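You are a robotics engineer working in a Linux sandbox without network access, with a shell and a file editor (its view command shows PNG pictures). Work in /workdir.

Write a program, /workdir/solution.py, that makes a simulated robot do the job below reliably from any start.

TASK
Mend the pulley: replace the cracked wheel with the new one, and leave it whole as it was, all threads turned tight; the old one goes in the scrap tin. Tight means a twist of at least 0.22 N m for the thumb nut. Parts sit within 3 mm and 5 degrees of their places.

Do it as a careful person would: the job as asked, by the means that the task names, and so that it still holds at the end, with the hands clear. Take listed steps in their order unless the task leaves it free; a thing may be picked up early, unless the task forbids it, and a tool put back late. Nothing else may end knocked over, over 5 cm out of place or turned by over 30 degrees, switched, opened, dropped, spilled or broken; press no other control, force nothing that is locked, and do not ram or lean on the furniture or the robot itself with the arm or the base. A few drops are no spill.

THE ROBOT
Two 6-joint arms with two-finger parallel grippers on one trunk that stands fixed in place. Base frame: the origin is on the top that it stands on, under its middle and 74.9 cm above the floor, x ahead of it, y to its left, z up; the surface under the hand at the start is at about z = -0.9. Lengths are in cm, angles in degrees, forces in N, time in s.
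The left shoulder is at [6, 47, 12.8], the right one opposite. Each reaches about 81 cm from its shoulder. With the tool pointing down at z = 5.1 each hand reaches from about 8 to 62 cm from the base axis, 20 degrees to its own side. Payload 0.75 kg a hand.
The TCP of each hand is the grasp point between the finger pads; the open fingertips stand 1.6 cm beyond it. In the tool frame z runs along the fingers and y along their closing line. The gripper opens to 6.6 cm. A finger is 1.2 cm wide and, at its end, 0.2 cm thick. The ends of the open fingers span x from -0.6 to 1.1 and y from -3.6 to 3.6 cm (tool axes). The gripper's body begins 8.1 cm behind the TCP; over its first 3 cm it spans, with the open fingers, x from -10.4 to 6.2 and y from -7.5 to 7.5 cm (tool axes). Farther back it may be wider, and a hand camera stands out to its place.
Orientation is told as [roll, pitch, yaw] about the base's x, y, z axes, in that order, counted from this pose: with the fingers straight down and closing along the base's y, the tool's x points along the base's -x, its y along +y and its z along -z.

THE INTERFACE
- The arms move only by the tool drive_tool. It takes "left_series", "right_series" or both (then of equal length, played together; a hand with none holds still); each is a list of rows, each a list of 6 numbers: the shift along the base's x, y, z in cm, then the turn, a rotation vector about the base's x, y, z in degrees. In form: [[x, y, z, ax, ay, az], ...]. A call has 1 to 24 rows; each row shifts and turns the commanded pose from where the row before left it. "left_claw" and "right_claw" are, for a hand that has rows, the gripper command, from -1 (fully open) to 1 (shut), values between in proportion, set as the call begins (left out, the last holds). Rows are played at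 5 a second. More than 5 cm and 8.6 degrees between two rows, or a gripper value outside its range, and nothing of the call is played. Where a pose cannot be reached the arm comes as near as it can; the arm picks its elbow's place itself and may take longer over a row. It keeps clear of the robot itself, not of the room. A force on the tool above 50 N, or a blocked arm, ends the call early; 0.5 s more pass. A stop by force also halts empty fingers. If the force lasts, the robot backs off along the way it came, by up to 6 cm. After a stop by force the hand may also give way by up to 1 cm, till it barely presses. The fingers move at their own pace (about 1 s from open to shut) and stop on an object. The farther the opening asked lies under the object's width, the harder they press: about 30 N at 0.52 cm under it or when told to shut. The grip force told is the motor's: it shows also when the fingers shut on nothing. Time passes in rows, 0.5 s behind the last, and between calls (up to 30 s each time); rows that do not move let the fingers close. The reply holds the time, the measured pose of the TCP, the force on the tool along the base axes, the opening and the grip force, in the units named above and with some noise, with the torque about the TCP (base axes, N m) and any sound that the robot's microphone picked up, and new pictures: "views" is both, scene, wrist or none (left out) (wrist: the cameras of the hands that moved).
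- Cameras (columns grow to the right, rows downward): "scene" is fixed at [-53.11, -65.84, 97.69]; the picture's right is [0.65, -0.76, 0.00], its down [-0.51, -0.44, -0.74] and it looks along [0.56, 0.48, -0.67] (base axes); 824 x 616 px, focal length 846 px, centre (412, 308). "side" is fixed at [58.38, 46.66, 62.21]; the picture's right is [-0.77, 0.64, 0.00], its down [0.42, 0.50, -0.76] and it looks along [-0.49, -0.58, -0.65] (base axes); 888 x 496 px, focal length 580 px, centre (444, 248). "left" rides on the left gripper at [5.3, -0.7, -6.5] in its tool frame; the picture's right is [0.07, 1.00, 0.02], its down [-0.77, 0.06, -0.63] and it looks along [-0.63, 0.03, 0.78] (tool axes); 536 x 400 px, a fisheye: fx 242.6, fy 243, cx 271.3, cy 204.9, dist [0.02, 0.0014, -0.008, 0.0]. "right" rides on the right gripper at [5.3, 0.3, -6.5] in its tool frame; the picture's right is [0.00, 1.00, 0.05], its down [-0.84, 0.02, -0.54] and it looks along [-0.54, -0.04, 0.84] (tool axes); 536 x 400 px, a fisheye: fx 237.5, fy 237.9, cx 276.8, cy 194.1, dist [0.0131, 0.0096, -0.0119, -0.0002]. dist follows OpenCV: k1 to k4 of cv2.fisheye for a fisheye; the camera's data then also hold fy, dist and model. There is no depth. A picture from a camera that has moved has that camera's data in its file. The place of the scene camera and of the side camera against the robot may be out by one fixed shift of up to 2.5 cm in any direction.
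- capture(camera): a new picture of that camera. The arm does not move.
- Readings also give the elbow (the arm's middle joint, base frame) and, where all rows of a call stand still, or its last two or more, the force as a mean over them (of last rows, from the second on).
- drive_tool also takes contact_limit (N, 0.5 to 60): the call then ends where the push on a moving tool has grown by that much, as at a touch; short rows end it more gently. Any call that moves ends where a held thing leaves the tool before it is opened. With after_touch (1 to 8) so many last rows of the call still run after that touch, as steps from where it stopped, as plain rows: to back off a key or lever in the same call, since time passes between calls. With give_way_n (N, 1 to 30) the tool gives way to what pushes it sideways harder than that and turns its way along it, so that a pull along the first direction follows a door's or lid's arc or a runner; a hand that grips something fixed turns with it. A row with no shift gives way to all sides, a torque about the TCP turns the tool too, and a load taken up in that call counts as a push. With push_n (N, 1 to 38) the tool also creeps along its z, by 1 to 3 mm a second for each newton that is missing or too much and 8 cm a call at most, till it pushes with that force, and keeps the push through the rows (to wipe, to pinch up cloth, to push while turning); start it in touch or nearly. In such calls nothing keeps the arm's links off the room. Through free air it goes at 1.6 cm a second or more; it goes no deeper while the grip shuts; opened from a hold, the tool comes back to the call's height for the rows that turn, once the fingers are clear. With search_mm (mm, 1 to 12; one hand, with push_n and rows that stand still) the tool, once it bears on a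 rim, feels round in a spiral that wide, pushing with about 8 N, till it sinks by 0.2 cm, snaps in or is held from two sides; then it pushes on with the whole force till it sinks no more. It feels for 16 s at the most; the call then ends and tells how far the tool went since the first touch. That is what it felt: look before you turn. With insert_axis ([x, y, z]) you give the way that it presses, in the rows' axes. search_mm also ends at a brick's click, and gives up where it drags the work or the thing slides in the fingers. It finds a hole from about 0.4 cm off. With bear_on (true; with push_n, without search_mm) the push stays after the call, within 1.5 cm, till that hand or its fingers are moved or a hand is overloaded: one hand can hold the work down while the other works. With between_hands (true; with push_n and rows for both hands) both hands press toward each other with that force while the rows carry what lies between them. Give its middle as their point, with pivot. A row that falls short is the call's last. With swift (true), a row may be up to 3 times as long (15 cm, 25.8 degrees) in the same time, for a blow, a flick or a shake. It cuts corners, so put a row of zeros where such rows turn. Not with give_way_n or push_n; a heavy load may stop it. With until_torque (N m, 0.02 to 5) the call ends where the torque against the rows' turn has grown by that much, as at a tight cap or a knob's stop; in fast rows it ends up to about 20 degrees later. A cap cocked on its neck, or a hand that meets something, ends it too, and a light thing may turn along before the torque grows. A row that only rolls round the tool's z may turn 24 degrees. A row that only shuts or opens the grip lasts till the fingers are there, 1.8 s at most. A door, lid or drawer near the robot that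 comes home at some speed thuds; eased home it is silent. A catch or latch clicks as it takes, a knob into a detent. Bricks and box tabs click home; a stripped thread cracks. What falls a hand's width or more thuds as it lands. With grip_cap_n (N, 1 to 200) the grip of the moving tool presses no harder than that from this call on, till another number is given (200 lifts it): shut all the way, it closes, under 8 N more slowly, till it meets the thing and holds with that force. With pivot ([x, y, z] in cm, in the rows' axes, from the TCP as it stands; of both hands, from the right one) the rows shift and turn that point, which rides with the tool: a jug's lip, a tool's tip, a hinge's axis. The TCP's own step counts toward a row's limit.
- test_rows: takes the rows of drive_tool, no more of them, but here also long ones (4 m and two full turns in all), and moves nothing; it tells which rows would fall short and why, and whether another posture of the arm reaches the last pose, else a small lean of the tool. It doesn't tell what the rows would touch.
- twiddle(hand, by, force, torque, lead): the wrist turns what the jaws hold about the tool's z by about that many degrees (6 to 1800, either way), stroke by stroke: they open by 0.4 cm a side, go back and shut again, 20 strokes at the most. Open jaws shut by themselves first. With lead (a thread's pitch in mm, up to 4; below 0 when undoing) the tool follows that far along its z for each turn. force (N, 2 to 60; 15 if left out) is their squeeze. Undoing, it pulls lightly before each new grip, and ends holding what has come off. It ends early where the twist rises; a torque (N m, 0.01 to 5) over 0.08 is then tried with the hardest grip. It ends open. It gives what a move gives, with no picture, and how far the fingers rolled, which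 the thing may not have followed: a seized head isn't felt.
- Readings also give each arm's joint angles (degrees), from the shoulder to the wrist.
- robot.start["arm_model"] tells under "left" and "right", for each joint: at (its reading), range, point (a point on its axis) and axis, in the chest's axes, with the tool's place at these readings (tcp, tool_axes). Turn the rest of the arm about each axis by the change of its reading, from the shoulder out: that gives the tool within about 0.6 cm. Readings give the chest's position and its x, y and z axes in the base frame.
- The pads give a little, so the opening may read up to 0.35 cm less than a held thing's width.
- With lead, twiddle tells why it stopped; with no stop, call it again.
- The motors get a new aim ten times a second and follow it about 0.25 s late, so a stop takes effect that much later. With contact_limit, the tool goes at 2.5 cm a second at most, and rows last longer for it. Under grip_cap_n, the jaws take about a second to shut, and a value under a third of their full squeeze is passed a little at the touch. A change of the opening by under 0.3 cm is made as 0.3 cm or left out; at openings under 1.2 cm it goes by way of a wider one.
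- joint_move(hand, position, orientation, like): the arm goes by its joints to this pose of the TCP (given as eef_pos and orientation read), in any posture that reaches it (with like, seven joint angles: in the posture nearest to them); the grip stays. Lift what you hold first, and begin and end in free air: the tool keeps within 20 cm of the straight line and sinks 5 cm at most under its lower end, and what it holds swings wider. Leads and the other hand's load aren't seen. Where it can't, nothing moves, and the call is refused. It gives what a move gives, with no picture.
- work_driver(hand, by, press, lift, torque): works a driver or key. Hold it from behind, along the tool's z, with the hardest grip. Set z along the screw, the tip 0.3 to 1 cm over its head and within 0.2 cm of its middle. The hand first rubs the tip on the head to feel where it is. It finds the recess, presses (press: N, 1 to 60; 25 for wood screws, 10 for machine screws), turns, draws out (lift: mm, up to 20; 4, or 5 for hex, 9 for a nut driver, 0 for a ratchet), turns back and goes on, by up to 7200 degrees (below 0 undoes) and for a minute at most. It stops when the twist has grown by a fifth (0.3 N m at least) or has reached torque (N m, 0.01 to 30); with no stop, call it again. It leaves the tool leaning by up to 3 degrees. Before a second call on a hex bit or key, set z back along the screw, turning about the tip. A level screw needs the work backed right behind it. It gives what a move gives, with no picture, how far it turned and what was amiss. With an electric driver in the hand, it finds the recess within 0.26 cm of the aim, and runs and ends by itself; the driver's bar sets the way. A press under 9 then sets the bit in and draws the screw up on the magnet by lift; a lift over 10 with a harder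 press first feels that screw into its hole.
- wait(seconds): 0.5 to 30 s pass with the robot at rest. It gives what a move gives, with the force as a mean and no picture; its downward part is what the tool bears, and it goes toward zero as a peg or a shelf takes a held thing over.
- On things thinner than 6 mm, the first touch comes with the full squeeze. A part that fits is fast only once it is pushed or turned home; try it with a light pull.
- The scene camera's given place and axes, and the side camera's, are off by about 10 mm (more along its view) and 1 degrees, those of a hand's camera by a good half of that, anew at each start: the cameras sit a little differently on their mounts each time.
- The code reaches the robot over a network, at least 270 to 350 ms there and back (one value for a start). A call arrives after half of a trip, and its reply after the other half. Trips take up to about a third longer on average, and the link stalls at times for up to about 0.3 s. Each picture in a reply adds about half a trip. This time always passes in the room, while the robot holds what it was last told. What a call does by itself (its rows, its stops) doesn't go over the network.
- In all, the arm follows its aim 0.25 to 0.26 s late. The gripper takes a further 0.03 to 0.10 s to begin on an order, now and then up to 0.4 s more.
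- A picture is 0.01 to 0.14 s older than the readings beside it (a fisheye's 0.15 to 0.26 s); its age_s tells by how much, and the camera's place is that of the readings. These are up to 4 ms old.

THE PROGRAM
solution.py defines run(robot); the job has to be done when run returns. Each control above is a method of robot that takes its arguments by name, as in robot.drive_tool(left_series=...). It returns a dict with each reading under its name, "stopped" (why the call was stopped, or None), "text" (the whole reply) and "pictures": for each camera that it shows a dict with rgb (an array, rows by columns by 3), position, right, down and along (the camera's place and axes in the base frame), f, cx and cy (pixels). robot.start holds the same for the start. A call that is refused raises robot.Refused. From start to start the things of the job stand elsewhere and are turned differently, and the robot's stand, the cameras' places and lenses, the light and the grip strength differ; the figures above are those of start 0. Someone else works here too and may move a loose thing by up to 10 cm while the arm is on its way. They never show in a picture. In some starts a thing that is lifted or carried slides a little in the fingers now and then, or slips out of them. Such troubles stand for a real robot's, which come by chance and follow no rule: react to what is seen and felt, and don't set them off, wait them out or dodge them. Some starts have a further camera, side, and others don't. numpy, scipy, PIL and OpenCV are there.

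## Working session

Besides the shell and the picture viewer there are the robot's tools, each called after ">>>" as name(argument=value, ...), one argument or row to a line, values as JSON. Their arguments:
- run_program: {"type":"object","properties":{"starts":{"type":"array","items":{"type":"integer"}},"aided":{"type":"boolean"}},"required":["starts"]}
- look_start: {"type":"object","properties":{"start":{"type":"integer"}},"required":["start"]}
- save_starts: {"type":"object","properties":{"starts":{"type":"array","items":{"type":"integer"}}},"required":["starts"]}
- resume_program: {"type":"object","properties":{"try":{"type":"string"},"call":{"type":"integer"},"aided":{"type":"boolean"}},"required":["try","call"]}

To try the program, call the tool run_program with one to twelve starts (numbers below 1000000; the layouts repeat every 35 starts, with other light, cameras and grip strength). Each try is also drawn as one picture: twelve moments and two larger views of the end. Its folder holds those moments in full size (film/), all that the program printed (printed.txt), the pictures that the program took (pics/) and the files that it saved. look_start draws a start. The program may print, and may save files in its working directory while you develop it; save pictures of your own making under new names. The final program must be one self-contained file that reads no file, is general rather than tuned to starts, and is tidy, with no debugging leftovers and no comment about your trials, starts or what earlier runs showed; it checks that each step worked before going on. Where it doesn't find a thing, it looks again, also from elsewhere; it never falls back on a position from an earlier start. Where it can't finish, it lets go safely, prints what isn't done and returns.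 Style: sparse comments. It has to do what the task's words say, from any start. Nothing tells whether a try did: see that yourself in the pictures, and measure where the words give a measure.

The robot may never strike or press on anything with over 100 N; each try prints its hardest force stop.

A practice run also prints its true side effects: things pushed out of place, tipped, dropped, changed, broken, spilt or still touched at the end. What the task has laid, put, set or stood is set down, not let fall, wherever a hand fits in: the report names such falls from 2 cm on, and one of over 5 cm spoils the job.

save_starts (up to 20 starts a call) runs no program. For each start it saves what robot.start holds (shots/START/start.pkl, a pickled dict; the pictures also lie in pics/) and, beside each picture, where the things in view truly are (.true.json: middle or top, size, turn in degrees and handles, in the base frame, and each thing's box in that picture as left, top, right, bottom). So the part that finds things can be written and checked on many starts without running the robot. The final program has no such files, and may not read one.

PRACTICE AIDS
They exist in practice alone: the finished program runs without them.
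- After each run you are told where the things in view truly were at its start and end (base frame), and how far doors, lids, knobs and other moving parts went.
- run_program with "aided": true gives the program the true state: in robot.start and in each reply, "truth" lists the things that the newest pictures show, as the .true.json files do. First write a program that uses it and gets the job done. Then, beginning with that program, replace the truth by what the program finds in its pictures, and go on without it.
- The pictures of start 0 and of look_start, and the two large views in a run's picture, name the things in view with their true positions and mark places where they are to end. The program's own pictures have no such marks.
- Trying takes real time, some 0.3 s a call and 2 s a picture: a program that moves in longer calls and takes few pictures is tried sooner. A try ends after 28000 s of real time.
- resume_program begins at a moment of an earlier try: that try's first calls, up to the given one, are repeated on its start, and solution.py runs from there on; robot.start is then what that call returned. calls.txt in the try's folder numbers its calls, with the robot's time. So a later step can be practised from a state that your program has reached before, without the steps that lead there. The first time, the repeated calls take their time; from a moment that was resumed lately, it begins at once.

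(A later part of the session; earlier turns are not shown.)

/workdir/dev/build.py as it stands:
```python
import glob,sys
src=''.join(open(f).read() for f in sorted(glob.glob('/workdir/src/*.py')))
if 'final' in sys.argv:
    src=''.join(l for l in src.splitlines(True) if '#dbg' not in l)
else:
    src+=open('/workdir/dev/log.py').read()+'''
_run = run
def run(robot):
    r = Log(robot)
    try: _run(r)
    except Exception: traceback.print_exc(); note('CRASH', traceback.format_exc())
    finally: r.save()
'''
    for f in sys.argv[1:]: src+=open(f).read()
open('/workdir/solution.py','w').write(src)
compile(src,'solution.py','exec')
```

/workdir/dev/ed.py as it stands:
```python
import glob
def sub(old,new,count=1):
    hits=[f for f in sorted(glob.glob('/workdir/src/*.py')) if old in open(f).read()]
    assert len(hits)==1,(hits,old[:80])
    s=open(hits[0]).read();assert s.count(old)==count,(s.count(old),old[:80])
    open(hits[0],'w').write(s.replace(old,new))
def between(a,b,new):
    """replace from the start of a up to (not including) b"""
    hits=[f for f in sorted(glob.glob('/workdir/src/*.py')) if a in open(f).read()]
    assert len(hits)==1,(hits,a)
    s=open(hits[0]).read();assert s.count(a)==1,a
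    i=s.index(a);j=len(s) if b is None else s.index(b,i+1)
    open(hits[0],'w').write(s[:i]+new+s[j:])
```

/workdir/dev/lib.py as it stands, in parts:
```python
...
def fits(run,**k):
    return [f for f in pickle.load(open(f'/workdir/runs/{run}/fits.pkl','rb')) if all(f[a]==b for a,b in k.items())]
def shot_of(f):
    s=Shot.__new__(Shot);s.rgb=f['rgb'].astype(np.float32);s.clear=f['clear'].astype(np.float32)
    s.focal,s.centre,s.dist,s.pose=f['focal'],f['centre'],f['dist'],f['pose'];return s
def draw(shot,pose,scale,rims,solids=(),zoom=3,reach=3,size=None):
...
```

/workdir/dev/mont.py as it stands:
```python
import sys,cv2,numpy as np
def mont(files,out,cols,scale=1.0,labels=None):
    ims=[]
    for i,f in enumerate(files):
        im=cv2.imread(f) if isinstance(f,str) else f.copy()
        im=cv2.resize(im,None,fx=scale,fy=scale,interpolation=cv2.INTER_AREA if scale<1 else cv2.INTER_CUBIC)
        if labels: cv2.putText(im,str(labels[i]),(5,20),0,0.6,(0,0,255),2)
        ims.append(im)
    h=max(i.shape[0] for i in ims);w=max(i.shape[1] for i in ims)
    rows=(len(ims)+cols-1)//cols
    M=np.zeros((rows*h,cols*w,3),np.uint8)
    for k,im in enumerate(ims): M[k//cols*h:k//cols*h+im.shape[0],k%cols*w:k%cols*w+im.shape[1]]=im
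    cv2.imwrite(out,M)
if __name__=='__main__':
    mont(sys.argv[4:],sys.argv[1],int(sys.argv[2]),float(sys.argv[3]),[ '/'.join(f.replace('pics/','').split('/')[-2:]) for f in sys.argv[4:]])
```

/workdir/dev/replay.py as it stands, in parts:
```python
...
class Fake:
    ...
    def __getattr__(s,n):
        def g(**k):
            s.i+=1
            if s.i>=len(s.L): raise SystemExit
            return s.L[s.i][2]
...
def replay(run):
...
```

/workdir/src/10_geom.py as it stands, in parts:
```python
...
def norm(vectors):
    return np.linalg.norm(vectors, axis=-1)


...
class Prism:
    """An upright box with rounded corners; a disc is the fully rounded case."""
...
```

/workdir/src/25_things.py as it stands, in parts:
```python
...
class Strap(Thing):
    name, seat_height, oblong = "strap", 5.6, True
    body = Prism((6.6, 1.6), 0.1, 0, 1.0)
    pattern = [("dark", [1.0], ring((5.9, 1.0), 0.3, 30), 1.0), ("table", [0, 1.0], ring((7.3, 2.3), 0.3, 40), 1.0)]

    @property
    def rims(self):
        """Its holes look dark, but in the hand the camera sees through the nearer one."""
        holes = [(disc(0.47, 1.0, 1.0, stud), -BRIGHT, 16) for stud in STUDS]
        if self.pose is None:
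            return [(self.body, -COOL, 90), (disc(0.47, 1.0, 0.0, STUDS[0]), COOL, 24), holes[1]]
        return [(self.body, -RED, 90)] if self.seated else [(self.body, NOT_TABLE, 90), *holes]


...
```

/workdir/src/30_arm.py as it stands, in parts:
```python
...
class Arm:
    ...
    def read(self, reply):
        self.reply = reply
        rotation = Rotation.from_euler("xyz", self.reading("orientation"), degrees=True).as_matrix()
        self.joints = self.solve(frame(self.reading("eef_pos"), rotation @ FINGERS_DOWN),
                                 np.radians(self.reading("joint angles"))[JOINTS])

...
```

```bash
cd /workdir && python - <<'EOF'
exec(open('/workdir/dev/ed.py').read())
sub('Prism((6.6, 1.6), 0.1, 0, 1.0)','Prism((6.6, 1.58), 0.1, 0, 1.0)')
EOF
python dev/build.py
```

```text
(no output)
```

>>> run_program(
  starts=[0,1,2,3,4,8,20,24],
  aided=true,
)

```text
start 0: the program ran to its end; ended at 1321 s after 734 calls; force stops 0; side effects: none; picture: runs/013_start0/film.png
truly, at the start (base frame, cm): wheel middle [18.5, 4.8, 3.9], turned -97.0 degrees; wheel middle [2.1, -14.7, -0.2], turned -59.0 degrees; pulley strap middle [18.0, 0.2, 5.4], turned -97.0 degrees; thumb nut middle [18.5, 4.8, 6.8], turned -97.0 degrees; thumb nut middle [17.4, -4.3, 6.8], turned -97.0 degrees; cracked wheel middle [17.4, -4.3, 3.9], turned -97.0 degrees; scrap tin top [14.3, -25.1, -0.6], turned -7.0 degrees; leaflet middle [45.5, 0.9, 12.6], turned -109.0 degrees; scrap tin middle [14.3, -25.1, 0.4], turned -7.0 degrees
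truly, at the end (base frame, cm): wheel middle [18.5, 4.8, 3.9], turned -97.0 degrees; wheel middle [2.1, -14.7, -0.2], turned -59.0 degrees; pulley strap middle [25.0, 21.2, -0.4], turned -52.0 degrees; thumb nut middle [8.7, 16.0, -0.1], turned -169.0 degrees; thumb nut middle [26.1, -20.7, -0.1], turned 88.0 degrees; cracked wheel middle [14.8, -23.9, 0.2], turned -104.0 degrees; scrap tin top [15.1, -23.5, -0.6], turned -6.0 degrees; scrap tin middle [15.1, -23.5, 0.4], turned -6.0 degrees; leaflet middle [45.5, 0.9, 12.6], turned -109.0 degrees
Trying again: the scrap tin was not found
Trying again: the scrap tin was not found
Trying again: the scrap tin was not found
Trying again: the scrap tin was not found
Trying again: the scrap tin was not found
Trying again: the scrap tin was not found
Trying again: the scrap tin was not found
Gave up: the scrap tin was not found. Not done: put the cracked wheel in the tin; fit the new wheel; put the strap back; screw the first nut tight; screw the second nut tight.

start 1: the program ran to its end; ended at 1284 s after 714 calls; force stops 0; side effects: none; picture: runs/013_start1/film.png
truly, at the start (base frame, cm): wheel middle [17.0, 8.2, 4.1], turned -90.0 degrees; wheel middle [10.5, -11.8, 0.4], turned -64.0 degrees; pulley strap middle [17.0, 4.1, 5.4], turned -90.0 degrees; thumb nut middle [17.0, 8.2, 6.6], turned -90.0 degrees; thumb nut middle [17.0, 0.0, 6.6], turned -90.0 degrees; cracked wheel middle [17.0, 0.0, 4.1], turned -90.0 degrees; scrap tin top [32.5, -26.3, 0.1], turned -66.0 degrees; leaflet middle [48.3, 10.4, 12.8], turned -99.0 degrees; scrap tin middle [32.5, -26.3, 1.1], turned -66.0 degrees
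truly, at the end (base frame, cm): wheel middle [17.0, 8.2, 4.1], turned -90.0 degrees; wheel middle [10.5, -11.8, 0.4], turned -64.0 degrees; pulley strap middle [5.1, 19.8, 0.2], turned -90.0 degrees; thumb nut middle [30.1, 10.5, 0.5], turned -124.0 degrees; thumb nut middle [29.9, 3.4, 0.5], turned -118.0 degrees; cracked wheel middle [32.9, -25.7, 0.8], turned -95.0 degrees; scrap tin top [33.1, -25.6, 0.1], turned -67.0 degrees; scrap tin middle [33.1, -25.6, 1.1], turned -67.0 degrees; leaflet middle [48.3, 10.4, 12.8], turned -99.0 degrees
Trying again: the scrap tin was not found
Trying again: the scrap tin was not found
Trying again: the scrap tin was not found
Trying again: the scrap tin was not found
Trying again: the scrap tin was not found
Trying again: the scrap tin was not found
Trying again: the scrap tin was not found
Gave up: the scrap tin was not found. Not done: put the cracked wheel in the tin; fit the new wheel; put the strap back; screw the first nut tight; screw the second nut tight.

start 2: the program ran to its end; ended at 1298 s after 717 calls; force stops 0; side effects: none; picture: runs/013_start2/film.png
truly, at the start (base frame, cm): wheel middle [14.6, 12.0, 4.4], turned -84.0 degrees; wheel middle [5.5, -14.9, 0.2], turned 8.0 degrees; pulley strap middle [15.1, 7.3, 5.9], turned -84.0 degrees; thumb nut middle [14.6, 12.0, 7.3], turned -84.0 degrees; thumb nut middle [15.6, 2.6, 7.3], turned -84.0 degrees; cracked wheel middle [15.6, 2.6, 4.4], turned -84.0 degrees; scrap tin top [21.1, -17.2, -0.2], turned -115.0 degrees; leaflet middle [40.6, 0.8, 11.7], turned -78.0 degrees; scrap tin middle [21.1, -17.2, 0.8], turned -115.0 degrees
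truly, at the end (base frame, cm): wheel middle [14.6, 12.0, 4.4], turned -84.0 degrees; wheel middle [5.5, -14.9, 0.2], turned 8.0 degrees; pulley strap middle [27.1, 27.5, -0.1], turned -39.0 degrees; thumb nut middle [11.4, 25.5, 0.2], turned -114.0 degrees; thumb nut middle [0.5, 13.6, 0.2], turned -67.0 degrees; cracked wheel middle [21.8, -17.5, 0.6], turned -52.0 degrees; scrap tin top [21.6, -17.1, -0.2], turned -116.0 degrees; scrap tin middle [21.6, -17.1, 0.8], turned -116.0 degrees; leaflet middle [40.7, 0.7, 11.7], turned -78.0 degrees
Trying again: the cracked wheel is not in the tin
Trying again: the tin has been moved out of this arm's reach
Trying again: the scrap tin was not found
Trying again: the scrap tin was not found
Trying again: the scrap tin was not found
Trying again: the cracked wheel is not in the tin
Trying again: the tin has been moved out of this arm's reach
Gave up: the cracked wheel is not in the tin. Not done: put the cracked wheel in the tin; fit the new wheel; put the strap back; screw the first nut tight; screw the second nut tight.

start 3: the program ran to its end; ended at 2268 s after 1467 calls; force stops 0; side effects: none; picture: runs/013_start3/film.png
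truly, at the start (base frame, cm): wheel middle [28.9, -4.0, 0.3], turned -78.0 degrees; wheel middle [15.8, 8.7, 4.1], turned -83.0 degrees; pulley strap middle [15.3, 13.0, 5.5], turned -83.0 degrees; thumb nut middle [14.8, 17.3, 6.8], turned -83.0 degrees; thumb nut middle [15.8, 8.7, 6.8], turned -83.0 degrees; cracked wheel middle [14.8, 17.3, 4.1], turned -83.0 degrees; scrap tin top [31.8, -17.1, -0.1], turned -110.0 degrees; scrap tin middle [31.8, -17.1, 0.9], turned -110.0 degrees; leaflet middle [39.5, 23.6, 12.8], turned -90.0 degrees
truly, at the end (base frame, cm): wheel middle [14.7, 17.3, 4.1], turned -113.0 degrees; wheel middle [15.8, 8.7, 4.1], turned -83.0 degrees; pulley strap middle [15.3, 12.9, 5.5], turned -83.0 degrees; thumb nut middle [14.8, 17.3, 6.8], turned 59.0 degrees; thumb nut middle [15.8, 8.7, 6.8], turned -3.0 degrees; cracked wheel middle [32.4, -16.5, 0.7], turned 83.0 degrees; scrap tin top [32.6, -16.9, -0.1], turned -110.0 degrees; leaflet middle [39.5, 23.6, 12.8], turned -90.0 degrees; scrap tin middle [32.6, -16.9, 0.9], turned -110.0 degrees
Trying again: the scrap tin was not found
Trying again: the scrap tin was not found
Trying again: the scrap tin was not found
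Trying again: the scrap tin was not found
Trying again: the scrap tin was not found
Trying again: the thread did not take
Trying again: the thread did not take
Trying again: the fingers missed the nut
Trying again: the fingers missed the nut
The pulley is mended.

start 4: the program ran to its end; ended at 1399 s after 814 calls; force stops 0; side effects: none; picture: runs/013_start4/film.png
truly, at the start (base frame, cm): wheel middle [8.5, -13.1, 0.5], turned -122.0 degrees; wheel middle [16.6, -0.1, 4.1], turned -88.0 degrees; pulley strap middle [16.5, 4.0, 5.4], turned -88.0 degrees; thumb nut middle [16.4, 8.1, 6.6], turned -88.0 degrees; thumb nut middle [16.6, -0.1, 6.6], turned -88.0 degrees; cracked wheel middle [16.4, 8.1, 4.1], turned -88.0 degrees; scrap tin top [32.5, -24.1, 0.2], turned -85.0 degrees; leaflet middle [39.0, 17.0, 13.2], turned -102.0 degrees; scrap tin middle [32.5, -24.1, 1.1], turned -85.0 degrees
truly, at the end (base frame, cm): 
Trying again: the fingers missed the nut
Trying again: stopped in row 5 (left hand): the held thing left the tool; the commanded pose is now the measured one
Trying again: the scrap tin was not found
Trying again: the scrap tin was not found
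Trying again: the scrap tin was not found
Trying again: the scrap tin was not found
Trying again: stopped in row 7 (right hand): the held thing left the tool; the commanded pose is now the measured one
Trying again: the scrap tin was not found
Trying again: the scrap tin was not found
Gave up: the scrap tin was not found. Not done: put the cracked wheel in the tin; fit the new wheel; put the strap back; screw the first nut tight; screw the second nut tight.

start 8: the program ran to its end; ended at 1164 s after 624 calls; force stops 0; side effects: none; picture: runs/013_start8/film.png
truly, at the start (base frame, cm): wheel middle [13.5, 12.8, 4.7], turned -84.0 degrees; wheel middle [16.1, -21.0, 0.6], turned 107.0 degrees; pulley strap middle [14.0, 8.3, 6.2], turned -84.0 degrees; thumb nut middle [13.5, 12.8, 7.5], turned -84.0 degrees; thumb nut middle [14.5, 3.7, 7.5], turned -84.0 degrees; cracked wheel middle [14.5, 3.7, 4.7], turned -84.0 degrees; scrap tin top [1.6, -25.8, 0.2], turned 90.0 degrees; leaflet middle [46.0, 2.4, 12.7], turned -100.0 degrees; scrap tin middle [1.6, -25.8, 1.2], turned 90.0 degrees
truly, at the end (base frame, cm): wheel middle [13.5, 12.8, 4.7], turned -84.0 degrees; wheel middle [16.1, -21.0, 0.6], turned 107.0 degrees; pulley strap middle [27.3, 24.5, 0.4], turned -39.0 degrees; thumb nut middle [27.3, 16.2, 0.7], turned -91.0 degrees; thumb nut middle [27.9, 9.1, 0.7], turned -63.0 degrees; cracked wheel middle [2.4, -22.2, 1.0], turned -94.0 degrees; scrap tin top [2.3, -24.4, 0.2], turned 89.0 degrees; scrap tin middle [2.3, -24.4, 1.2], turned 89.0 degrees; leaflet middle [46.0, 2.4, 12.7], turned -100.0 degrees
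Trying again: stopped in row 1 (left hand): the held thing left the tool; the commanded pose is now the measured one
Trying again: the fingers did not get round the cracked wheel
Trying again: the cracked wheel is not in the tin
Trying again: the tin has been moved out of this arm's reach
Trying again: the scrap tin was not found
Trying again: the scrap tin was not found
Trying again: the scrap tin was not found
Trying again: stopped in row 13 (right hand): the held thing left the tool; the commanded pose is now the measured one
Gave up: stopped in row 10 (right hand): the held thing left the tool; the commanded pose is now the measured one. Not done: put the cracked wheel in the tin; fit the new wheel; put the strap back; screw the first nut tight; screw the second nut tight.

start 20: the program ran to its end; ended at 1395 s after 748 calls; force stops 0; side effects: none; picture: runs/013_start20/film.png
truly, at the start (base frame, cm): wheel middle [24.0, -7.0, -0.1], turned -55.0 degrees; wheel middle [10.9, -6.2, 3.5], turned 84.0 degrees; pulley strap middle [10.4, -10.3, 4.9], turned 84.0 degrees; thumb nut middle [10.0, -14.3, 6.1], turned 84.0 degrees; thumb nut middle [10.9, -6.2, 6.1], turned 84.0 degrees; cracked wheel middle [10.0, -14.3, 3.5], turned 84.0 degrees; scrap tin top [13.3, 19.2, -0.4], turned -7.0 degrees; scrap tin middle [13.3, 19.2, 0.6], turned -7.0 degrees
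truly, at the end (base frame, cm): wheel middle [24.0, -7.0, -0.1], turned -55.0 degrees; wheel middle [10.9, -6.2, 3.5], turned 84.0 degrees; pulley strap middle [22.9, -22.8, -0.3], turned 39.0 degrees; thumb nut middle [22.7, -14.5, 0.0], turned -14.0 degrees; thumb nut middle [-0.4, -17.6, 0.0], turned 126.0 degrees; cracked wheel middle [13.1, 18.3, 0.3], turned 87.0 degrees; scrap tin top [13.2, 19.0, -0.4], turned -7.0 degrees; scrap tin middle [13.2, 19.0, 0.6], turned -7.0 degrees
Trying again: the scrap tin was not found
Trying again: the scrap tin was not found
Trying again: the scrap tin was not found
Trying again: the scrap tin was not found
Trying again: the scrap tin was not found
Trying again: the scrap tin was not found
Trying again: the scrap tin was not found
Gave up: the scrap tin was not found. Not done: put the cracked wheel in the tin; fit the new wheel; put the strap back; screw the first nut tight; screw the second nut tight.

start 24: the program ran to its end; ended at 702 s after 375 calls; force stops 0; side effects: none; picture: runs/013_start24/film.png
truly, at the start (base frame, cm): wheel middle [32.9, 26.4, -0.2], turned -118.0 degrees; wheel middle [15.6, 1.8, 4.0], turned 84.0 degrees; pulley strap middle [15.1, -2.9, 5.6], turned 84.0 degrees; thumb nut middle [14.6, -7.6, 6.9], turned 84.0 degrees; thumb nut middle [15.6, 1.8, 6.9], turned 84.0 degrees; cracked wheel middle [14.6, -7.6, 4.0], turned 84.0 degrees; scrap tin top [8.4, 31.3, -0.6], turned -173.0 degrees; scrap tin middle [8.4, 31.3, 0.4], turned -173.0 degrees
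truly, at the end (base frame, cm): wheel middle [32.9, 26.4, -0.2], turned -118.0 degrees; wheel middle [15.6, 1.8, 4.0], turned 84.0 degrees; pulley strap middle [28.1, -18.4, -0.4], turned 39.0 degrees; thumb nut middle [29.5, -2.6, -0.1], turned -15.0 degrees; thumb nut middle [30.2, 4.2, -0.1], turned 50.0 degrees; cracked wheel middle [15.1, 17.6, -0.2], turned -81.0 degrees; scrap tin top [8.4, 31.3, -0.6], turned -173.0 degrees; scrap tin middle [8.4, 31.3, 0.4], turned -173.0 degrees
Trying again: the tin keeps moving
Trying again: the tin keeps moving
Trying again: the tin keeps moving
Trying again: the tin keeps moving
Trying again: the tin keeps moving
Trying again: the tin keeps moving
Trying again: the tin keeps moving
Gave up: the tin keeps moving. Not done: put the cracked wheel in the tin; fit the new wheel; put the strap back; screw the first nut tight; screw the second nut tight.
Trying again: stopped in row 2 (left hand): the held thing left the tool; the commanded pose is now the measured one
```

```bash
cd /workdir; cat > dev/slips.py <<'EOF'
import pickle,sys,numpy as np
np.set_printoptions(precision=1,suppress=True,linewidth=200)
for run in sys.argv[1:]:
    L=pickle.load(open(run+'/log.pkl','rb'))
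    for i,(n,k,o) in enumerate(L):
        if o.get('stopped') and 'left the tool' in o['stopped']:
            h='left' if 'left hand' in o['stopped'] else 'right'
            j=max(j for j in range(i) if L[j][1].get(h+'_claw',0)>0.99)
            w=L[j][2][h+'_gripper_width'];p=np.array(o[h+'_eef_pos'])
            print(run[5:],i,h[0],'w',w,'held for %.0fs'%(o['time']-L[j][2]['time']),'picked at',L[j][2][h+'_eef_pos'],'from',L[i-1][2][h+'_eef_pos'],'at',p,[l for l in o['text'].split('\n') if 'sound' in l or 'thud' in l])
            names=['thumb nut','pulley strap'] if w<4 else ['wheel','cracked wheel']
            for m in range(i+1,min(i+12,len(L))):
                if L[m][2].get('pictures') and L[m][2].get('truth'):
                    T=sorted([t for t in L[m][2]['truth'] if t['name'] in names],key=lambda t:np.linalg.norm(t['centre'][:2]-p[:2]))
                    print('    ',[(t['name'],t['centre'],t['tilt']) for t in T[:2]]);break
EOF
python dev/slips.py runs/013_*; grep -n -A60 'STEP fit the new' runs/013_start3/notes.txt | grep -v travel | cut -c1-250 | head -70
```

```text
013_start24 371 l w 5.89 held for 206s picked at [26.04, 1.76, 0.87] from [15.5, 17.65, 5.6] at [15.4 17.6  5.3] []
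013_start4 211 l w 2.65 held for 15s picked at [16.14, 7.75, 9.49] from [5.33, 15.7, 14.45] at [ 5.5 15.9  7.5] []
     [('thumb nut', [3.0, 13.4, 0.5], 180), ('thumb nut', [15.0, 20.2, 0.5], 0)]
013_start4 613 r w 5.05 held for 3s picked at [33.27, -23.27, 1.95] from [33.27, -23.27, 1.95] at [ 33.3 -23.5   7.4] []
013_start8 125 l w 3.0 held for 9s picked at [12.89, 11.71, 9.87] from [12.83, 11.87, 14.7] at [12.8 11.9 14.7] []
     [('thumb nut', [13.5, 12.8, 8.2], 0), ('pulley strap', [14.0, 8.3, 6.2], 0)]
013_start8 596 r w 5.68 held for 4s picked at [0.92, -23.92, 2.34] from [0.92, -23.92, 2.34] at [  1.  -23.9  13.9] ['heard: thud']
     [('cracked wheel', [2.3, -22.0, 1.0], 180), ('wheel', [16.1, -21.0, 0.6], 0)]
013_start8 620 r w 5.63 held for 4s picked at [1.99, -21.32, 2.16] from [1.99, -21.32, 2.16] at [  2.1 -21.3  12.2] []
374:[630 t=1129] STEP fit the new wheel
375-[630 t=1129] best_yaw new wheel [28.4  -4.02  1.2   0.83] 2.52
377-[633 t=1136] recognise new wheel 0.90 0.90 [28.7  -3.8  -0.54] [28.65 -3.89 -0.56] 0.00
378-[635 t=1139] close_on new wheel 0.99 [28.65 -3.89 -0.56] [ 0.19 -0.14  0.01 -0.    0.    0.  ]
379-[647 t=1152] down [0.01 0.05 0.06] p=[28.75 -3.7   1.3 ] roll=47.9 lag=[-0.27  0.56  0.74  0.07 -0.44 -0.09] F=[0.2, 0.0, 2.5] Tz=0.02 w=6.54 g=0.1 
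380-[648 t=1154] shut [0.04 0.06 0.02] 5.45 p=[28.78 -3.7   1.26] roll=48.0 lag=[-0.05 -0.12  0.25  0.15 -0.15  0.17] F=[1.0, 0.5, 0.0] Tz=0.07 w=5.3 g=31.9 
381-[650 t=1159] grasp new wheel 0.81 [0.34 0.06 1.82] [ 0.36 -0.01  1.86] [ 0.15 -0.33] 0.00
382-[650 t=1159] lay_down new wheel [27.25 -2.05  1.33  0.56] 2.83
384-[652 t=1162] grasp new wheel 0.90 [ 0.36 -0.01  1.86] [ 0.28 -0.01  1.94] [ 1.03 -0.58] -0.00
385-[665 t=1178] set_down new wheel -0.15 p=[27.31 -2.1   1.25] roll=31.8 lag=[-0.19  1.14  0.91  0.05 -1.07  0.01] F=[2.2, 2.9, 12.3] Tz=-0.01 w=5.3 g=32.6 
387-[669 t=1188] best_yaw new wheel [27.5  -2.63  1.11  0.05] 2.76
389-[672 t=1195] recognise new wheel 0.99 0.97 [26.96 -2.77 -0.54] [26.98 -2.71 -0.64] -0.00
390-[674 t=1198] close_on new wheel 1.00 [26.98 -2.71 -0.64] [0.04 0.01 0.03 0.   0.   0.  ]
391-[686 t=1211] down [-0.08  0.04  0.12] p=[27.07 -2.92  1.31] roll=3.5 lag=[ 0.14  1.08 -0.13  0.06  0.22  0.06] F=[1.7, -0.9, 2.3] Tz=-0.08 w=6.58 g=0.1 
392-[687 t=1213] shut [-0.11  0.02  0.12] 5.45 p=[27.04 -2.94  1.31] roll=3.6 lag=[-0.08  0.42 -0.55 -0.05  0.36 -0.13] F=[-1.6, 2.4, 0.2] Tz=0.0 w=5.34 g=32.5 
393-[689 t=1218] grasp new wheel 0.82 [0.24 0.09 1.92] [0.3  0.   1.85] [-1.36 -0.19] -0.00
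394-[689 t=1218] best_yaw new wheel [14.55 16.93  5.11 -0.16] 0.49
396-[691 t=1223] bearings 0.94 [ 0.04 -0.01 -0.    0.04  0.    0.01]
397-[693 t=1225] grasp new wheel 0.85 [0.3  0.   1.85] [ 0.3  -0.    1.86] [-1.42 -0.05] -0.00
398-[698 t=1232] entry new wheel [ 0.06 -0.02  0.02] p=[14.62 16.92  9.25] roll=-9.2 lag=[ 0.26  0.69  0.42 -0.01 -0.07 -0.13] F=[1.5, -0.8, 3.5] Tz=0.01 w=5.34 g=32.7 
399-[714 t=1248] sunk new wheel [ 0.05  0.01 -0.03] p=[14.6  16.94  5.09] roll=-9.5 lag=[ 0.11  1.58  0.8   0.39 -1.18 -0.28] F=[1.9, 2.4, 19.9] Tz=0.0 w=5.34 g=32.9 
400-[718 t=1254] seated new wheel 0.96 [-0.01 -0.04 -0.08  0.72  0.22  0.  ]
401-[718 t=1254] STEP put the strap back
402-[718 t=1254] best_yaw strap [23.18 30.25  1.38 -0.68] 2.70
404-[721 t=1259] recognise strap 1.00 1.00 [23.04 30.45 -0.54] [23.19 30.4  -0.41] 96.23
405-[723 t=1263] close_on strap 0.88 [23.19 30.4  -0.41] [ 0.06  0.09 -0.04  0.    0.    0.17]
406-[733 t=1274] down [ 0.   -0.08  0.01] p=[23.29 30.12  1.36] roll=-39.3 lag=[ 0.06  0.48  0.68  0.06 -0.37 -0.4 ] F=[1.7, 0.8, 4.5] Tz=0.02 w=4.61 g=0.1 
407-[734 t=1275] shut [-0.03 -0.14  0.04] 3.08 p=[23.26 30.06  1.39] roll=-39.3 lag=[-0.26 -0.1   0.23 -0.03 -0.21 -0.05] F=[3.1, -3.3, 0.4] Tz=0.03 w=3.09 g=33.4 
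408-[736 t=1280] grasp strap 0.88 [0.43 0.04 1.84] [ 0.39 -0.    1.78] [0.01 0.17] 0.12
409-[736 t=1280] best_yaw strap [15.05 12.58  6.69 -0.14] 0.37
411-[738 t=1284] bearings 0.97 [-0.03  0.02  0.    0.01  0.02 -0.05]
412-[740 t=1288] grasp strap 0.87 [ 0.39 -0.    1.78] [0.39 0.   1.78] [0.   0.04] 0.13
413-[745 t=1294] entry strap [ 0.    0.07 -0.1 ] p=[15.05 12.65  9.05] roll=-8.0 lag=[ 0.21  0.56  0.47  0.05 -0.25  0.  ] F=[1.1, -0.7, 1.7] Tz=-0.03 w=3.09 g=32.8 
414-[755 t=1304] sunk strap [ 0.04 -0.1   0.02] p=[15.09 12.47  6.72] roll=-8.2 lag=[ 0.1   1.18  0.96  0.27 -0.91 -0.02] F=[1.5, 0.0, 14.9] Tz=-0.11 w=3.09 g=33.4 
415-[759 t=1309] seated strap 0.62 [ 0.   -0.19  0.23  0.14 -1.88 -0.05]
416-[759 t=1309] STEP screw the first nut tight
417-[759 t=1309] best_yaw thumb nut [ 2.04 14.24  1.43  0.67] 2.70
419-[762 t=1315] recognise thumb nut 1.00 1.00 [ 1.6  14.21 -0.54] [ 1.76 14.24 -0.62] -0.00
420-[764 t=1318] close_on thumb nut 0.98 [ 1.76 14.24 -0.62] [ 0.07 -0.01  0.   -0.   -0.    0.  ]
421-[775 t=1330] down [-0.04  0.    0.19] p=[ 1.83 14.16  1.72] roll=38.6 lag=[ 0.26  0.93  0.51 -0.25 -0.42  0.17] F=[2.0, -1.1, 3.0] Tz=0.02 w=4.39 g=0.1 
422-[776 t=1332] shut [-0.    0.1   0.08] 2.92 p=[ 1.87 14.26  1.61] roll=38.4 lag=[ 0.03  0.19 -0.08 -0.13 -0.23  0.33] F=[-0.2, 4.2, 0.6] Tz=-0.03 w=2.75 g=33.0 
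423-[778 t=1336] grasp thumb nut 0.88 [-0.02 -0.05  2.23] [-0.2  -0.02  2.38] [3.39 0.04] 0.00
424-[778 t=1336] stroke_range [-162.  162.] 2.29
426-[780 t=1341] bearings 0.87 [-0.01  0.14  0.01 -0.46 -0.08  0.05]
427-[782 t=1344] grasp thumb nut 0.83 [-0.2  -0.02  2.38] [-0.24 -0.02  2.4 ] [ 3.91 -0.01] 0.00
428-[787 t=1350] entry thumb nut [0.01 0.03 0.  ] p=[15.46  8.5   9.78] roll=161.1 lag=[ 0.17  0.71  0.36  0.13 -0.06 -0.3 ] F=[0.5, -0.5, 2.5] Tz=-0.03 w=2.75 g=32.9 
429-[790 t=1353] sunk thumb nut [-0.07 -0.02  0.27] p=[15.39  8.45  9.32] roll=161.2 lag=[ 0.15  0.92  0.97 -0.07 -1.03 -0.17] F=[1.1, -1.5, 13.3] Tz=0.13 w=2.75 g=33.8 
430-[791 t=1358] turn_nut -323.12 [-0.07 -0.23  0.62] p=[15.38  8.25  9.33] roll=-161.2 lag=[-0.13  0.5   0.57 -0.11 -0.43 -0.71] F=[0.5, 0.0, 2.7] Tz=0.1 w=2.75 g=33.0  [([-0.2, 20.5, 0.3], -150.0, 0), ([15.6, 8.2, 8.0], 78.0, 1)]
431-[792 t=1360] pull 0.74 p=[15.33  8.47 10.08] roll=-161.8 lag=[-0.16 -0.63 -0.18 -0.04 -0.35 -0.16] F=[-0.1, 0.9, -5.4] Tz=-0.02 w=2.75 g=33.1 
432-[792 t=1360] TROUBLE the thread did not take
433-[794 t=1363] stroke_range [ 60. 120.] 0.88
```

```bash
cd /workdir && sed -n '433,$p' runs/013_start3/notes.txt | grep -v travel | sed 's/ lag=\[[^]]*\]//; s/ p=\[[^]]*\]//' | cut -c1-200 | grep -v 'shut_on_nut' | awk '/turn_nut/{n++; if(n>2 && n%8) next} !/turn_nut/{n=0} {print}' | head -130
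```

```text
[794 t=1363] stroke_range [ 60. 120.] 0.88
[796 t=1370] bearings 0.89 [-0.02  0.05  0.01 -0.22 -0.07  0.05]
[798 t=1373] grasp thumb nut 0.81 [-0.24 -0.02  2.4 ] [-0.24 -0.02  2.39] [ 4.3  -0.05] 0.00
[803 t=1379] entry thumb nut [ 0.05 -0.01  0.  ] roll=119.3 F=[1.8, -1.5, 3.0] Tz=-0.09 w=2.75 g=32.7 
[806 t=1382] sunk thumb nut [-0.04 -0.06  0.3 ] roll=119.3 F=[0.6, -1.5, 11.7] Tz=-0.02 w=2.75 g=32.9 
[807 t=1384] turn_nut -59.32 [-0.08 -0.18  0.52] roll=60.9 F=[-1.0, 3.1, 1.8] Tz=0.09 w=2.75 g=33.1  [([-0.2, 20.5, 0.3], -150.0, 0), ([15.5, 8.3, 8.0], -60.0, 0)]
[808 t=1386] pull 0.61 roll=60.4 F=[-0.2, -0.2, -5.5] Tz=0.14 w=2.75 g=33.2 
[808 t=1386] TROUBLE the thread did not take
[810 t=1389] stroke_range [ 60. 120.] 0.81
[812 t=1393] bearings 0.90 [-0.    0.02 -0.01 -0.03 -0.05 -0.03]
[814 t=1396] grasp thumb nut 0.81 [-0.24 -0.02  2.39] [-0.23 -0.02  2.38] [ 4.35 -0.01] -0.00
[819 t=1402] entry thumb nut [-0.01  0.03 -0.02] roll=119.1 F=[0.6, -1.3, 2.8] Tz=-0.05 w=2.75 g=33.3 
[822 t=1405] sunk thumb nut [ 0.01 -0.08  0.31] roll=119.2 F=[1.3, -0.4, 14.4] Tz=-0.04 w=2.75 g=33.3 
[825 t=1409] grasp thumb nut 0.79 [-0.23 -0.02  2.38] [-0.24 -0.02  2.38] [4.47 0.01] -0.00
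[830 t=1415] entry thumb nut [-0.01  0.04 -0.06] roll=119.1 F=[1.0, -1.8, 3.1] Tz=0.01 w=2.75 g=33.2 
[835 t=1420] sunk thumb nut [ 0.08  0.1  -0.15] roll=118.9 F=[1.7, 0.8, 15.7] Tz=0.03 w=2.75 g=33.2 
[836 t=1422] turn_nut -59.05 [0.07 0.13 0.5 ] roll=60.7 F=[-1.0, 7.5, 2.3] Tz=0.11 w=2.75 g=33.1  [([-0.2, 20.5, 0.3], -150.0, 0), ([15.8, 8.7, 7.5], -60.0, 0)]
[837 t=1424] pull 0.01 roll=60.3 F=[0.1, 5.1, -23.9] Tz=0.04 w=2.75 g=32.8 
[840 t=1428] stroke_range [ 60. 120.] 0.81
[843 t=1433] bearings 0.90 [-0.    0.01 -0.02 -0.05 -0.05  0.01]
[843 t=1433] nut_height 0.92 [0.01 0.   0.79] [([-0.2, 20.5, 0.3], -150.0, 0), ([15.8, 8.7, 7.5], -60.0, 0)]
[855 t=1447] turn_nut -4.00 [-0.11 -0.05  0.06] roll=116.7 F=[0.1, -0.8, 0.0] Tz=0.09 w=2.75 g=33.5  [([-0.2, 20.5, 0.3], -150.0, 0), ([15.8, 8.7, 7.5], -63.0, 0)]
[856 t=1448] turn_nut -56.00 [-0.14  0.17  0.03] roll=61.1 F=[-0.2, -0.8, 3.9] Tz=0.14 w=2.75 g=32.5  [([-0.2, 20.5, 0.3], -150.0, 0), ([15.8, 8.7, 7.5], -119.0, 0)]
[871 t=1468] turn_nut -56.00 [-0.15  0.16  0.03] roll=61.0 F=[-0.5, 3.9, 0.6] Tz=0.11 w=2.75 g=32.7  [([-0.2, 20.5, 0.3], -150.0, 0), ([15.8, 8.7, 7.4], 63.0, 0)]
[891 t=1495] turn_nut -56.00 [-0.29  0.17  0.05] roll=61.0 F=[-0.9, 1.7, 3.0] Tz=0.16 w=2.75 g=32.9  [([-0.2, 20.5, 0.3], -150.0, 0), ([15.8, 8.7, 7.4], -174.0, 0)]
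[911 t=1522] turn_nut -56.00 [-0.27  0.19  0.06] roll=61.0 F=[-0.9, 3.6, 4.7] Tz=0.11 w=2.79 g=32.8  [([-0.2, 20.5, 0.3], -150.0, 0), ([15.8, 8.7, 7.3], -52.0, 0)]
[931 t=1548] turn_nut -56.00 [-0.27  0.2   0.03] roll=61.4 F=[-2.1, 6.5, -0.3] Tz=0.13 w=2.79 g=32.5  [([-0.2, 20.5, 0.3], -150.0, 0), ([15.8, 8.7, 7.2], 75.0, 0)]
[951 t=1574] turn_nut -56.00 [-0.25  0.2   0.03] roll=60.8 F=[0.0, 1.9, 6.5] Tz=0.16 w=2.79 g=33.1  [([-0.2, 20.5, 0.3], -150.0, 0), ([15.8, 8.7, 7.1], -164.0, 0)]
[971 t=1600] turn_nut -56.00 [-0.25  0.21  0.06] roll=61.3 F=[-1.6, 3.8, 6.0] Tz=0.19 w=2.79 g=32.8  [([-0.2, 20.5, 0.3], -150.0, 0), ([15.8, 8.7, 7.0], -43.0, 0)]
[991 t=1628] turn_nut -56.00 [-0.22  0.19  0.01] roll=60.7 F=[-1.9, 5.8, 0.3] Tz=0.12 w=2.79 g=33.0  [([-0.2, 20.5, 0.3], -150.0, 0), ([15.8, 8.7, 7.0], 75.0, 0)]
[1011 t=1662] turn_nut -56.00 [-0.24  0.19 -0.02] roll=60.9 F=[-1.2, 3.2, 4.3] Tz=0.13 w=2.79 g=32.5  [([-0.2, 20.5, 0.3], -150.0, 0), ([15.8, 8.7, 6.9], -164.0, 0)]
[1031 t=1695] STOPPED stopped in row 7 (left hand): the torque grew by the amount asked; the commanded pose is now the measured one
[1031 t=1695] turn_nut -56.00 [-0.18  0.08  0.01] roll=87.7 F=[1.1, -1.6, 0.4] Tz=-0.37 w=2.75 g=32.6 ['stopped in row 7 (left hand): the torque grew by the amount asked; the commanded pose is now the
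[1035 t=1700] turn_nut -2.00 [-0.21 -0.11  0.23] roll=120.6 F=[-3.3, 3.8, 3.7] Tz=0.43 w=2.75 g=32.7  [([-0.2, 20.5, 0.3], -150.0, 0), ([15.8, 8.7, 6.8], -3.0, 0)]
[1037 t=1702] twists [0.32 0.32 0.36] [0.09 0.05 0.13 0.14 0.11 0.17 0.17 0.13 0.15 0.12 0.14 0.15 0.09 0.09 0.11 0.16 0.07 0.16 0.08 0.15 0.11 0.11 0.17 0.19 0.13 0.1  0.08 0.07 0.12 0.11 0.1  0.15 0
[1041 t=1708] bearings 0.90 [-0.02  0.01  0.02  0.03 -0.06 -0.07]
[1041 t=1708] nut_height 0.98 [0.   0.   0.08] [([-0.2, 20.5, 0.3], -150.0, 0), ([15.8, 8.7, 6.8], -3.0, 0)]
[1041 t=1708] STEP screw the second nut tight
[1041 t=1708] best_yaw thumb nut [-0.19 20.57  1.53 -0.  ] 3.62
[1044 t=1715] recognise thumb nut 1.00 1.00 [-0.27 20.85 -0.54] [-0.2  20.75 -0.61] 0.00
[1046 t=1718] close_on thumb nut 1.00 [-0.2  20.75 -0.61] [ 0.05  0.15 -0.01 -0.   -0.    0.  ]
[1057 t=1730] down [-0.04 -0.06  0.15] roll=0.1 F=[0.7, -1.5, 4.2] Tz=0.02 w=4.45 g=0.1 
[1058 t=1732] shut [-0.05 -0.15  0.14] 2.92 roll=-0.2 F=[-0.5, -4.2, 0.5] Tz=0.06 w=2.77 g=32.6 
[1060 t=1737] grasp thumb nut 0.87 [0.24 0.02 2.29] [ 0.14 -0.    2.33] [ 2.62 -0.02] -0.00
[1060 t=1737] stroke_range [-162.  162.] 2.29
[1062 t=1741] bearings 0.83 [ 0.02 -0.2   0.07  0.47  0.12  0.04]
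[1064 t=1746] grasp thumb nut 0.87 [ 0.14 -0.    2.33] [ 0.03 -0.02  2.43] [ 3.86 -0.19] -0.00
[1069 t=1752] entry thumb nut [-0.06  0.02  0.04] roll=160.8 F=[-1.1, -1.6, 2.5] Tz=0.08 w=2.77 g=33.2 
[1073 t=1756] sunk thumb nut [0.11 0.04 0.17] roll=160.6 F=[-2.4, 3.2, 16.3] Tz=0.12 w=2.77 g=32.6 
[1074 t=1762] turn_nut -322.92 [-0.05  0.11  0.27] roll=-161.4 F=[-0.8, -0.9, 4.1] Tz=0.18 w=2.77 g=32.6  [([14.8, 17.3, 7.5], 79.0, 0), ([15.8, 8.7, 6.8], -3.0, 0)]
[1075 t=1763] pull 0.01 roll=-161.9 F=[-1.9, -3.3, -26.6] Tz=0.02 w=2.77 g=33.0 
[1078 t=1767] stroke_range [-24.   6.] 0.88
[1081 t=1772] bearings 0.86 [ 0.02 -0.01  0.01  0.14  0.15 -0.04]
[1081 t=1772] nut_height 0.96 [-0.    0.01  0.76] [([14.8, 17.3, 7.5], 78.0, 0), ([15.8, 8.7, 6.8], -3.0, 0)]
[1093 t=1786] turn_nut -4.00 [-0.02  0.1  -0.04] roll=2.4 F=[0.9, 0.2, 0.8] Tz=0.15 w=2.82 g=33.3  [([14.8, 17.3, 7.5], 74.0, 0), ([15.8, 8.7, 6.8], -3.0, 0)]
[1094 t=1788] turn_nut -26.00 [ 0.02  0.11 -0.04] roll=-23.4 F=[-0.2, 5.4, 0.1] Tz=0.16 w=2.82 g=32.9  [([14.8, 17.3, 7.5], 49.0, 0), ([15.8, 8.7, 6.8], -3.0, 0)]
[1109 t=1806] turn_nut -26.00 [ 0.03 -0.07 -0.04] roll=-23.1 F=[-0.4, 0.1, -0.6] Tz=0.1 w=2.82 g=33.4  [([14.8, 17.3, 7.5], -40.0, 0), ([15.8, 8.7, 6.8], -3.0, 0)]
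[1129 t=1830] turn_nut -26.00 [ 0.01 -0.09  0.02] roll=-23.2 F=[1.3, -0.9, -2.0] Tz=0.08 w=2.82 g=33.1  [([14.8, 17.3, 7.5], -157.0, 0), ([15.8, 8.7, 6.8], -3.0, 0)]
[1149 t=1854] turn_nut -26.00 [ 0.03 -0.02  0.1 ] roll=-23.1 F=[-0.6, 0.0, -1.8] Tz=0.11 w=2.82 g=32.7  [([14.8, 17.3, 7.4], 86.0, 0), ([15.8, 8.7, 6.8], -3.0, 0)]
[1169 t=1879] turn_nut -26.00 [ 0.01 -0.11  0.12] roll=-23.0 F=[0.2, 0.4, -1.3] Tz=0.16 w=2.81 g=33.2  [([14.8, 17.3, 7.4], -29.0, 0), ([15.8, 8.7, 6.8], -3.0, 0)]
[1189 t=1903] turn_nut -26.00 [ 0.03 -0.04  0.19] roll=-22.6 F=[0.1, 0.2, -0.7] Tz=0.14 w=2.79 g=33.1  [([14.8, 17.3, 7.3], -145.0, 0), ([15.8, 8.7, 6.8], -3.0, 0)]
[1209 t=1928] turn_nut -26.00 [ 0.01 -0.04  0.19] roll=-22.8 F=[1.3, -0.4, -0.8] Tz=0.12 w=2.75 g=32.9  [([14.8, 17.3, 7.3], 99.0, 0), ([15.8, 8.7, 6.8], -3.0, 0)]
[1229 t=1952] turn_nut -26.00 [0.   0.02 0.21] roll=-22.8 F=[-0.8, 0.3, -3.3] Tz=0.14 w=2.77 g=33.6  [([14.8, 17.3, 7.3], -18.0, 0), ([15.8, 8.7, 6.8], -3.0, 0)]
[1249 t=1976] turn_nut -26.00 [0.05 0.05 0.24] roll=-23.1 F=[1.5, 1.3, -0.5] Tz=0.12 w=2.81 g=33.4  [([14.8, 17.3, 7.2], -134.0, 0), ([15.8, 8.7, 6.8], -3.0, 0)]
[1269 t=2000] turn_nut -26.00 [0.03 0.04 0.33] roll=-23.1 F=[0.9, 0.6, -0.7] Tz=0.13 w=2.82 g=32.8  [([14.8, 17.3, 7.2], 110.0, 0), ([15.8, 8.7, 6.8], -3.0, 0)]
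[1289 t=2024] turn_nut -26.00 [ 0.03 -0.06  0.34] roll=-22.6 F=[-0.6, -0.1, 0.3] Tz=0.14 w=2.82 g=33.0  [([14.8, 17.3, 7.1], -6.0, 0), ([15.8, 8.7, 6.8], -3.0, 0)]
[1309 t=2049] turn_nut -26.00 [ 0.01 -0.07  0.41] roll=-22.7 F=[0.3, -1.3, -0.2] Tz=0.14 w=2.82 g=33.8  [([14.8, 17.3, 7.1], -123.0, 0), ([15.8, 8.7, 6.8], -3.0, 0)]
[1317 t=2058] TROUBLE the fingers missed the nut
[1319 t=2062] stroke_range [-96. -54.] 1.17
[1322 t=2065] bearings 0.88 [-0.01 -0.04  0.02 -0.02  0.01  0.07]
[1322 t=2065] nut_height 0.98 [0.   0.   0.34] [([14.8, 17.3, 7.1], -152.0, 0), ([15.8, 8.7, 6.8], -3.0, 0)]
[1334 t=2079] turn_nut -4.00 [0.04 0.02 0.02] roll=-57.3 F=[1.0, -2.9, -0.9] Tz=0.12 w=2.82 g=33.0  [([14.8, 17.3, 7.1], -154.0, 0), ([15.8, 8.7, 6.8], -3.0, 0)]
[1335 t=2080] turn_nut -38.00 [ 0.05 -0.    0.01] roll=-94.7 F=[1.6, -2.7, -2.7] Tz=0.17 w=2.81 g=33.5  [([14.8, 17.3, 7.1], 168.0, 0), ([15.8, 8.7, 6.8], -3.0, 0)]
[1350 t=2098] turn_nut -38.00 [-0.06 -0.03  0.05] roll=-94.7 F=[1.6, -1.0, -0.2] Tz=0.14 w=2.81 g=32.9  [([14.8, 17.3, 7.0], 50.0, 0), ([15.8, 8.7, 6.8], -3.0, 0)]
[1370 t=2123] turn_nut -38.00 [-0.15 -0.04  0.1 ] roll=-94.8 F=[-0.9, 0.0, 0.2] Tz=0.14 w=2.82 g=33.5  [([14.8, 17.3, 7.0], -112.0, 0), ([15.8, 8.7, 6.8], -3.0, 0)]
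[1390 t=2151] turn_nut -38.00 [-0.19 -0.04  0.09] roll=-94.9 F=[0.6, -2.1, 0.8] Tz=0.16 w=2.77 g=33.0  [([14.8, 17.3, 6.9], 87.0, 0), ([15.8, 8.7, 6.8], -3.0, 0)]
[1410 t=2180] turn_nut -38.00 [-0.1  -0.05  0.12] roll=-95.0 F=[-0.7, -2.2, -0.3] Tz=0.16 w=2.81 g=32.6  [([14.8, 17.3, 6.9], -70.0, 0), ([15.8, 8.7, 6.8], -3.0, 0)]
[1430 t=2209] turn_nut -38.00 [ 0.02 -0.02  0.14] roll=-95.4 F=[1.7, -4.7, 0.1] Tz=0.14 w=2.81 g=32.9  [([14.8, 17.3, 6.8], 139.0, 0), ([15.8, 8.7, 6.8], -3.0, 0)]
[1440 t=2223] STOPPED stopped in row 7 (left hand): the torque grew by the amount asked; the commanded pose is now the measured one
[1440 t=2223] turn_nut -38.00 [-0.05 -0.03  0.16] roll=-83.2 F=[0.8, 0.5, -0.4] Tz=-0.39 w=2.75 g=32.8 ['stopped in row 7 (left hand): the torque grew by the amount asked; the commanded pose is now th
[1443 t=2227] TROUBLE the fingers missed the nut
[1445 t=2231] stroke_range [-162.  162.] 1.40
[1448 t=2235] bearings 0.87 [ 0.02 -0.01 -0.01  0.01  0.05 -0.04]
[1448 t=2235] nut_height 0.96 [0.   0.   0.09] [([14.8, 17.3, 6.8], 70.0, 0), ([15.8, 8.7, 6.8], -3.0, 0)]
[1460 t=2252] turn_nut -4.00 [ 0.03 -0.07 -0.02] roll=159.0 F=[0.0, -4.3, -0.4] Tz=0.46 w=2.75 g=32.4  [([14.8, 17.3, 6.8], 70.0, 0), ([15.8, 8.7, 6.8], -3.0, 0)]
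[1461 t=2256] STOPPED stopped in row 10 (left hand): the torque grew by the amount asked; the commanded pose is now the measured one
[1461 t=2256] turn_nut -320.00 [-0.44 -0.47 -0.01] roll=117.1 F=[0.8, -0.4, 0.8] Tz=-0.36 w=2.7 g=33.1 ['stopped in row 10 (left hand): the torque grew by the amount asked; the commanded pose is now t
[1462 t=2257] turn_nut -2.00 [-0.45 -0.47 -0.02] roll=117.2 F=[-1.8, -12.4, -1.5] Tz=0.6 w=2.7 g=33.2  [([14.8, 17.3, 6.8], 59.0, 0), ([15.8, 8.7, 6.8], -3.0, 0)]
[1462 t=2257] twists [0.45] [0.46]
[1466 t=2264] bearings 0.88 [ 0.02  0.03 -0.02  0.02  0.03  0.03]
[1466 t=2264] nut_height 1.00 [0.01 0.   0.07] [([14.8, 17.3, 6.8], 59.0, 0), ([15.8, 8.7, 6.8], -3.0, 0)]
```

```bash
cd /workdir && sed -i 's/Pool(4)/Pool(2)/' dev/replay.py && sed -i 's/if s.i>=len(s.L): raise SystemExit/if s.i>=min(len(s.L),int(os.environ.get("N",9999))): raise SystemExit/' dev/replay.py && (time N=330 OMP_NUM_THREADS=1 OPENBLAS_NUM_THREADS=1 python dev/replay.py runs/013_start{0,1,2,4,8,20,24,3}) 2>&1 | grep -v Trying; grep -A22 'STEP put the cracked' runs/013_start24/notes.txt | cut -c1-150 | tail -4;  grep -n 'scrap tin' runs/013_start24/notes.txt | head -12 | cut -c1-150; grep -n 'scrap tin\|recognise cracked' runs/013_start2/notes.txt | head -8 | cut -c1-150
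```

```text
runs/013_start0 42 fits 330 / 735
runs/013_start2 42 fits 330 / 718
runs/013_start20 37 fits 330 / 749
runs/013_start3 41 fits 330 / 1468
runs/013_start1 46 fits 330 / 715
runs/013_start4 33 fits 330 / 815
runs/013_start8 41 fits 330 / 625
runs/013_start24 49 fits 330 / 376

real	1m46.678s
user	3m21.919s
sys	0m2.651s
[259 t=489] shut [-0.03  0.03 -0.01] 5.97 p=[26.29  1.3   0.14] roll=39.5 lag=[-0.01 -0.11  0.19  0.   -0.36  0.11] F=[-1.1, 6.1, -0.4] Tz=-0.05 w=5.8
[261 t=494] grasp cracked wheel 0.83 [ 0.25 -0.02  1.8 ] [ 0.35 -0.02  1.73] [-0.25  0.4 ] 0.00
[261 t=494] best_yaw cracked wheel [ 9.27 30.61  0.54  0.44] 1.22
[261 t=494] travel left [26.31  1.27 12.56  0.69] [ 9.27 30.61 18.56  0.44]  2.72
25:[23 t=56] recognise scrap tin 0.65 0.38 [ 9.2  30.8  -1.44] [ 9.13 30.95 -1.44] -174.81
26:[23 t=56] recognise scrap tin 0.55 0.25 [ 9.6  29.2  -1.44] [ 9.48 29.2  -1.46] 3.93
27:[23 t=56] recognise scrap tin 0.50 0.12 [10.   30.   -1.44] [10.1  30.   -1.44] 79.80
28:[23 t=56] not recognised scrap tin [np.float64(0.6486353874206543), np.float64(0.5450844764709473), np.float64(0.4962800145149231), np.float64(0.45
31:[26 t=67] recognise scrap tin 0.46 0.20 [ 9.2  31.2  -1.44] [ 9.24 31.38 -1.43] 174.70
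32:[26 t=67] not recognised scrap tin [np.float64(0.4627431333065033)]
34:[28 t=71] recognise scrap tin 0.67 0.36 [ 9.2  30.4  -1.44] [ 9.05 30.82 -1.44] 5.66
35:[28 t=71] not recognised scrap tin [np.float64(0.668056309223175)]
37:[30 t=75] recognise scrap tin 0.55 0.62 [ 9.2  30.4  -1.44] [ 9.04 30.87 -1.49] 6.34
134:[263 t=500] not recognised scrap tin [np.float64(0.3187539577484131)]
136:[265 t=503] recognise scrap tin 0.51 0.65 [ 8.8  31.2  -1.44] [ 9.24 30.9  -1.45] 6.55
139:[267 t=507] not recognised scrap tin [np.float64(0.3432113826274872)]
26:[23 t=56] recognise scrap tin 0.77 0.49 [ 20.8  -17.2   -0.78] [ 21.26 -17.12  -0.77] 65.36
103:[202 t=386] recognise scrap tin 0.58 0.74 [ 21.3  -17.3   -0.78] [ 21.14 -17.32  -0.75] 65.22
106:[219 t=411] recognise cracked wheel 0.83 0.83 [ 21.44 -17.38  -0.45] [ 21.35 -17.25  -0.48] 0.00
107:[220 t=413] not recognised scrap tin [np.float64(0.2580696940422058)]
109:[222 t=418] not recognised scrap tin [np.float64(0.414408802986145)]
111:[224 t=422] recognise scrap tin 0.46 0.36 [32.4  15.6  -0.78] [32.5  14.9  -0.79] 55.71
112:[224 t=422] not recognised scrap tin [np.float64(0.4643923342227936)]
114:[226 t=425] not recognised scrap tin [np.float64(0.38559556007385254)]
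```

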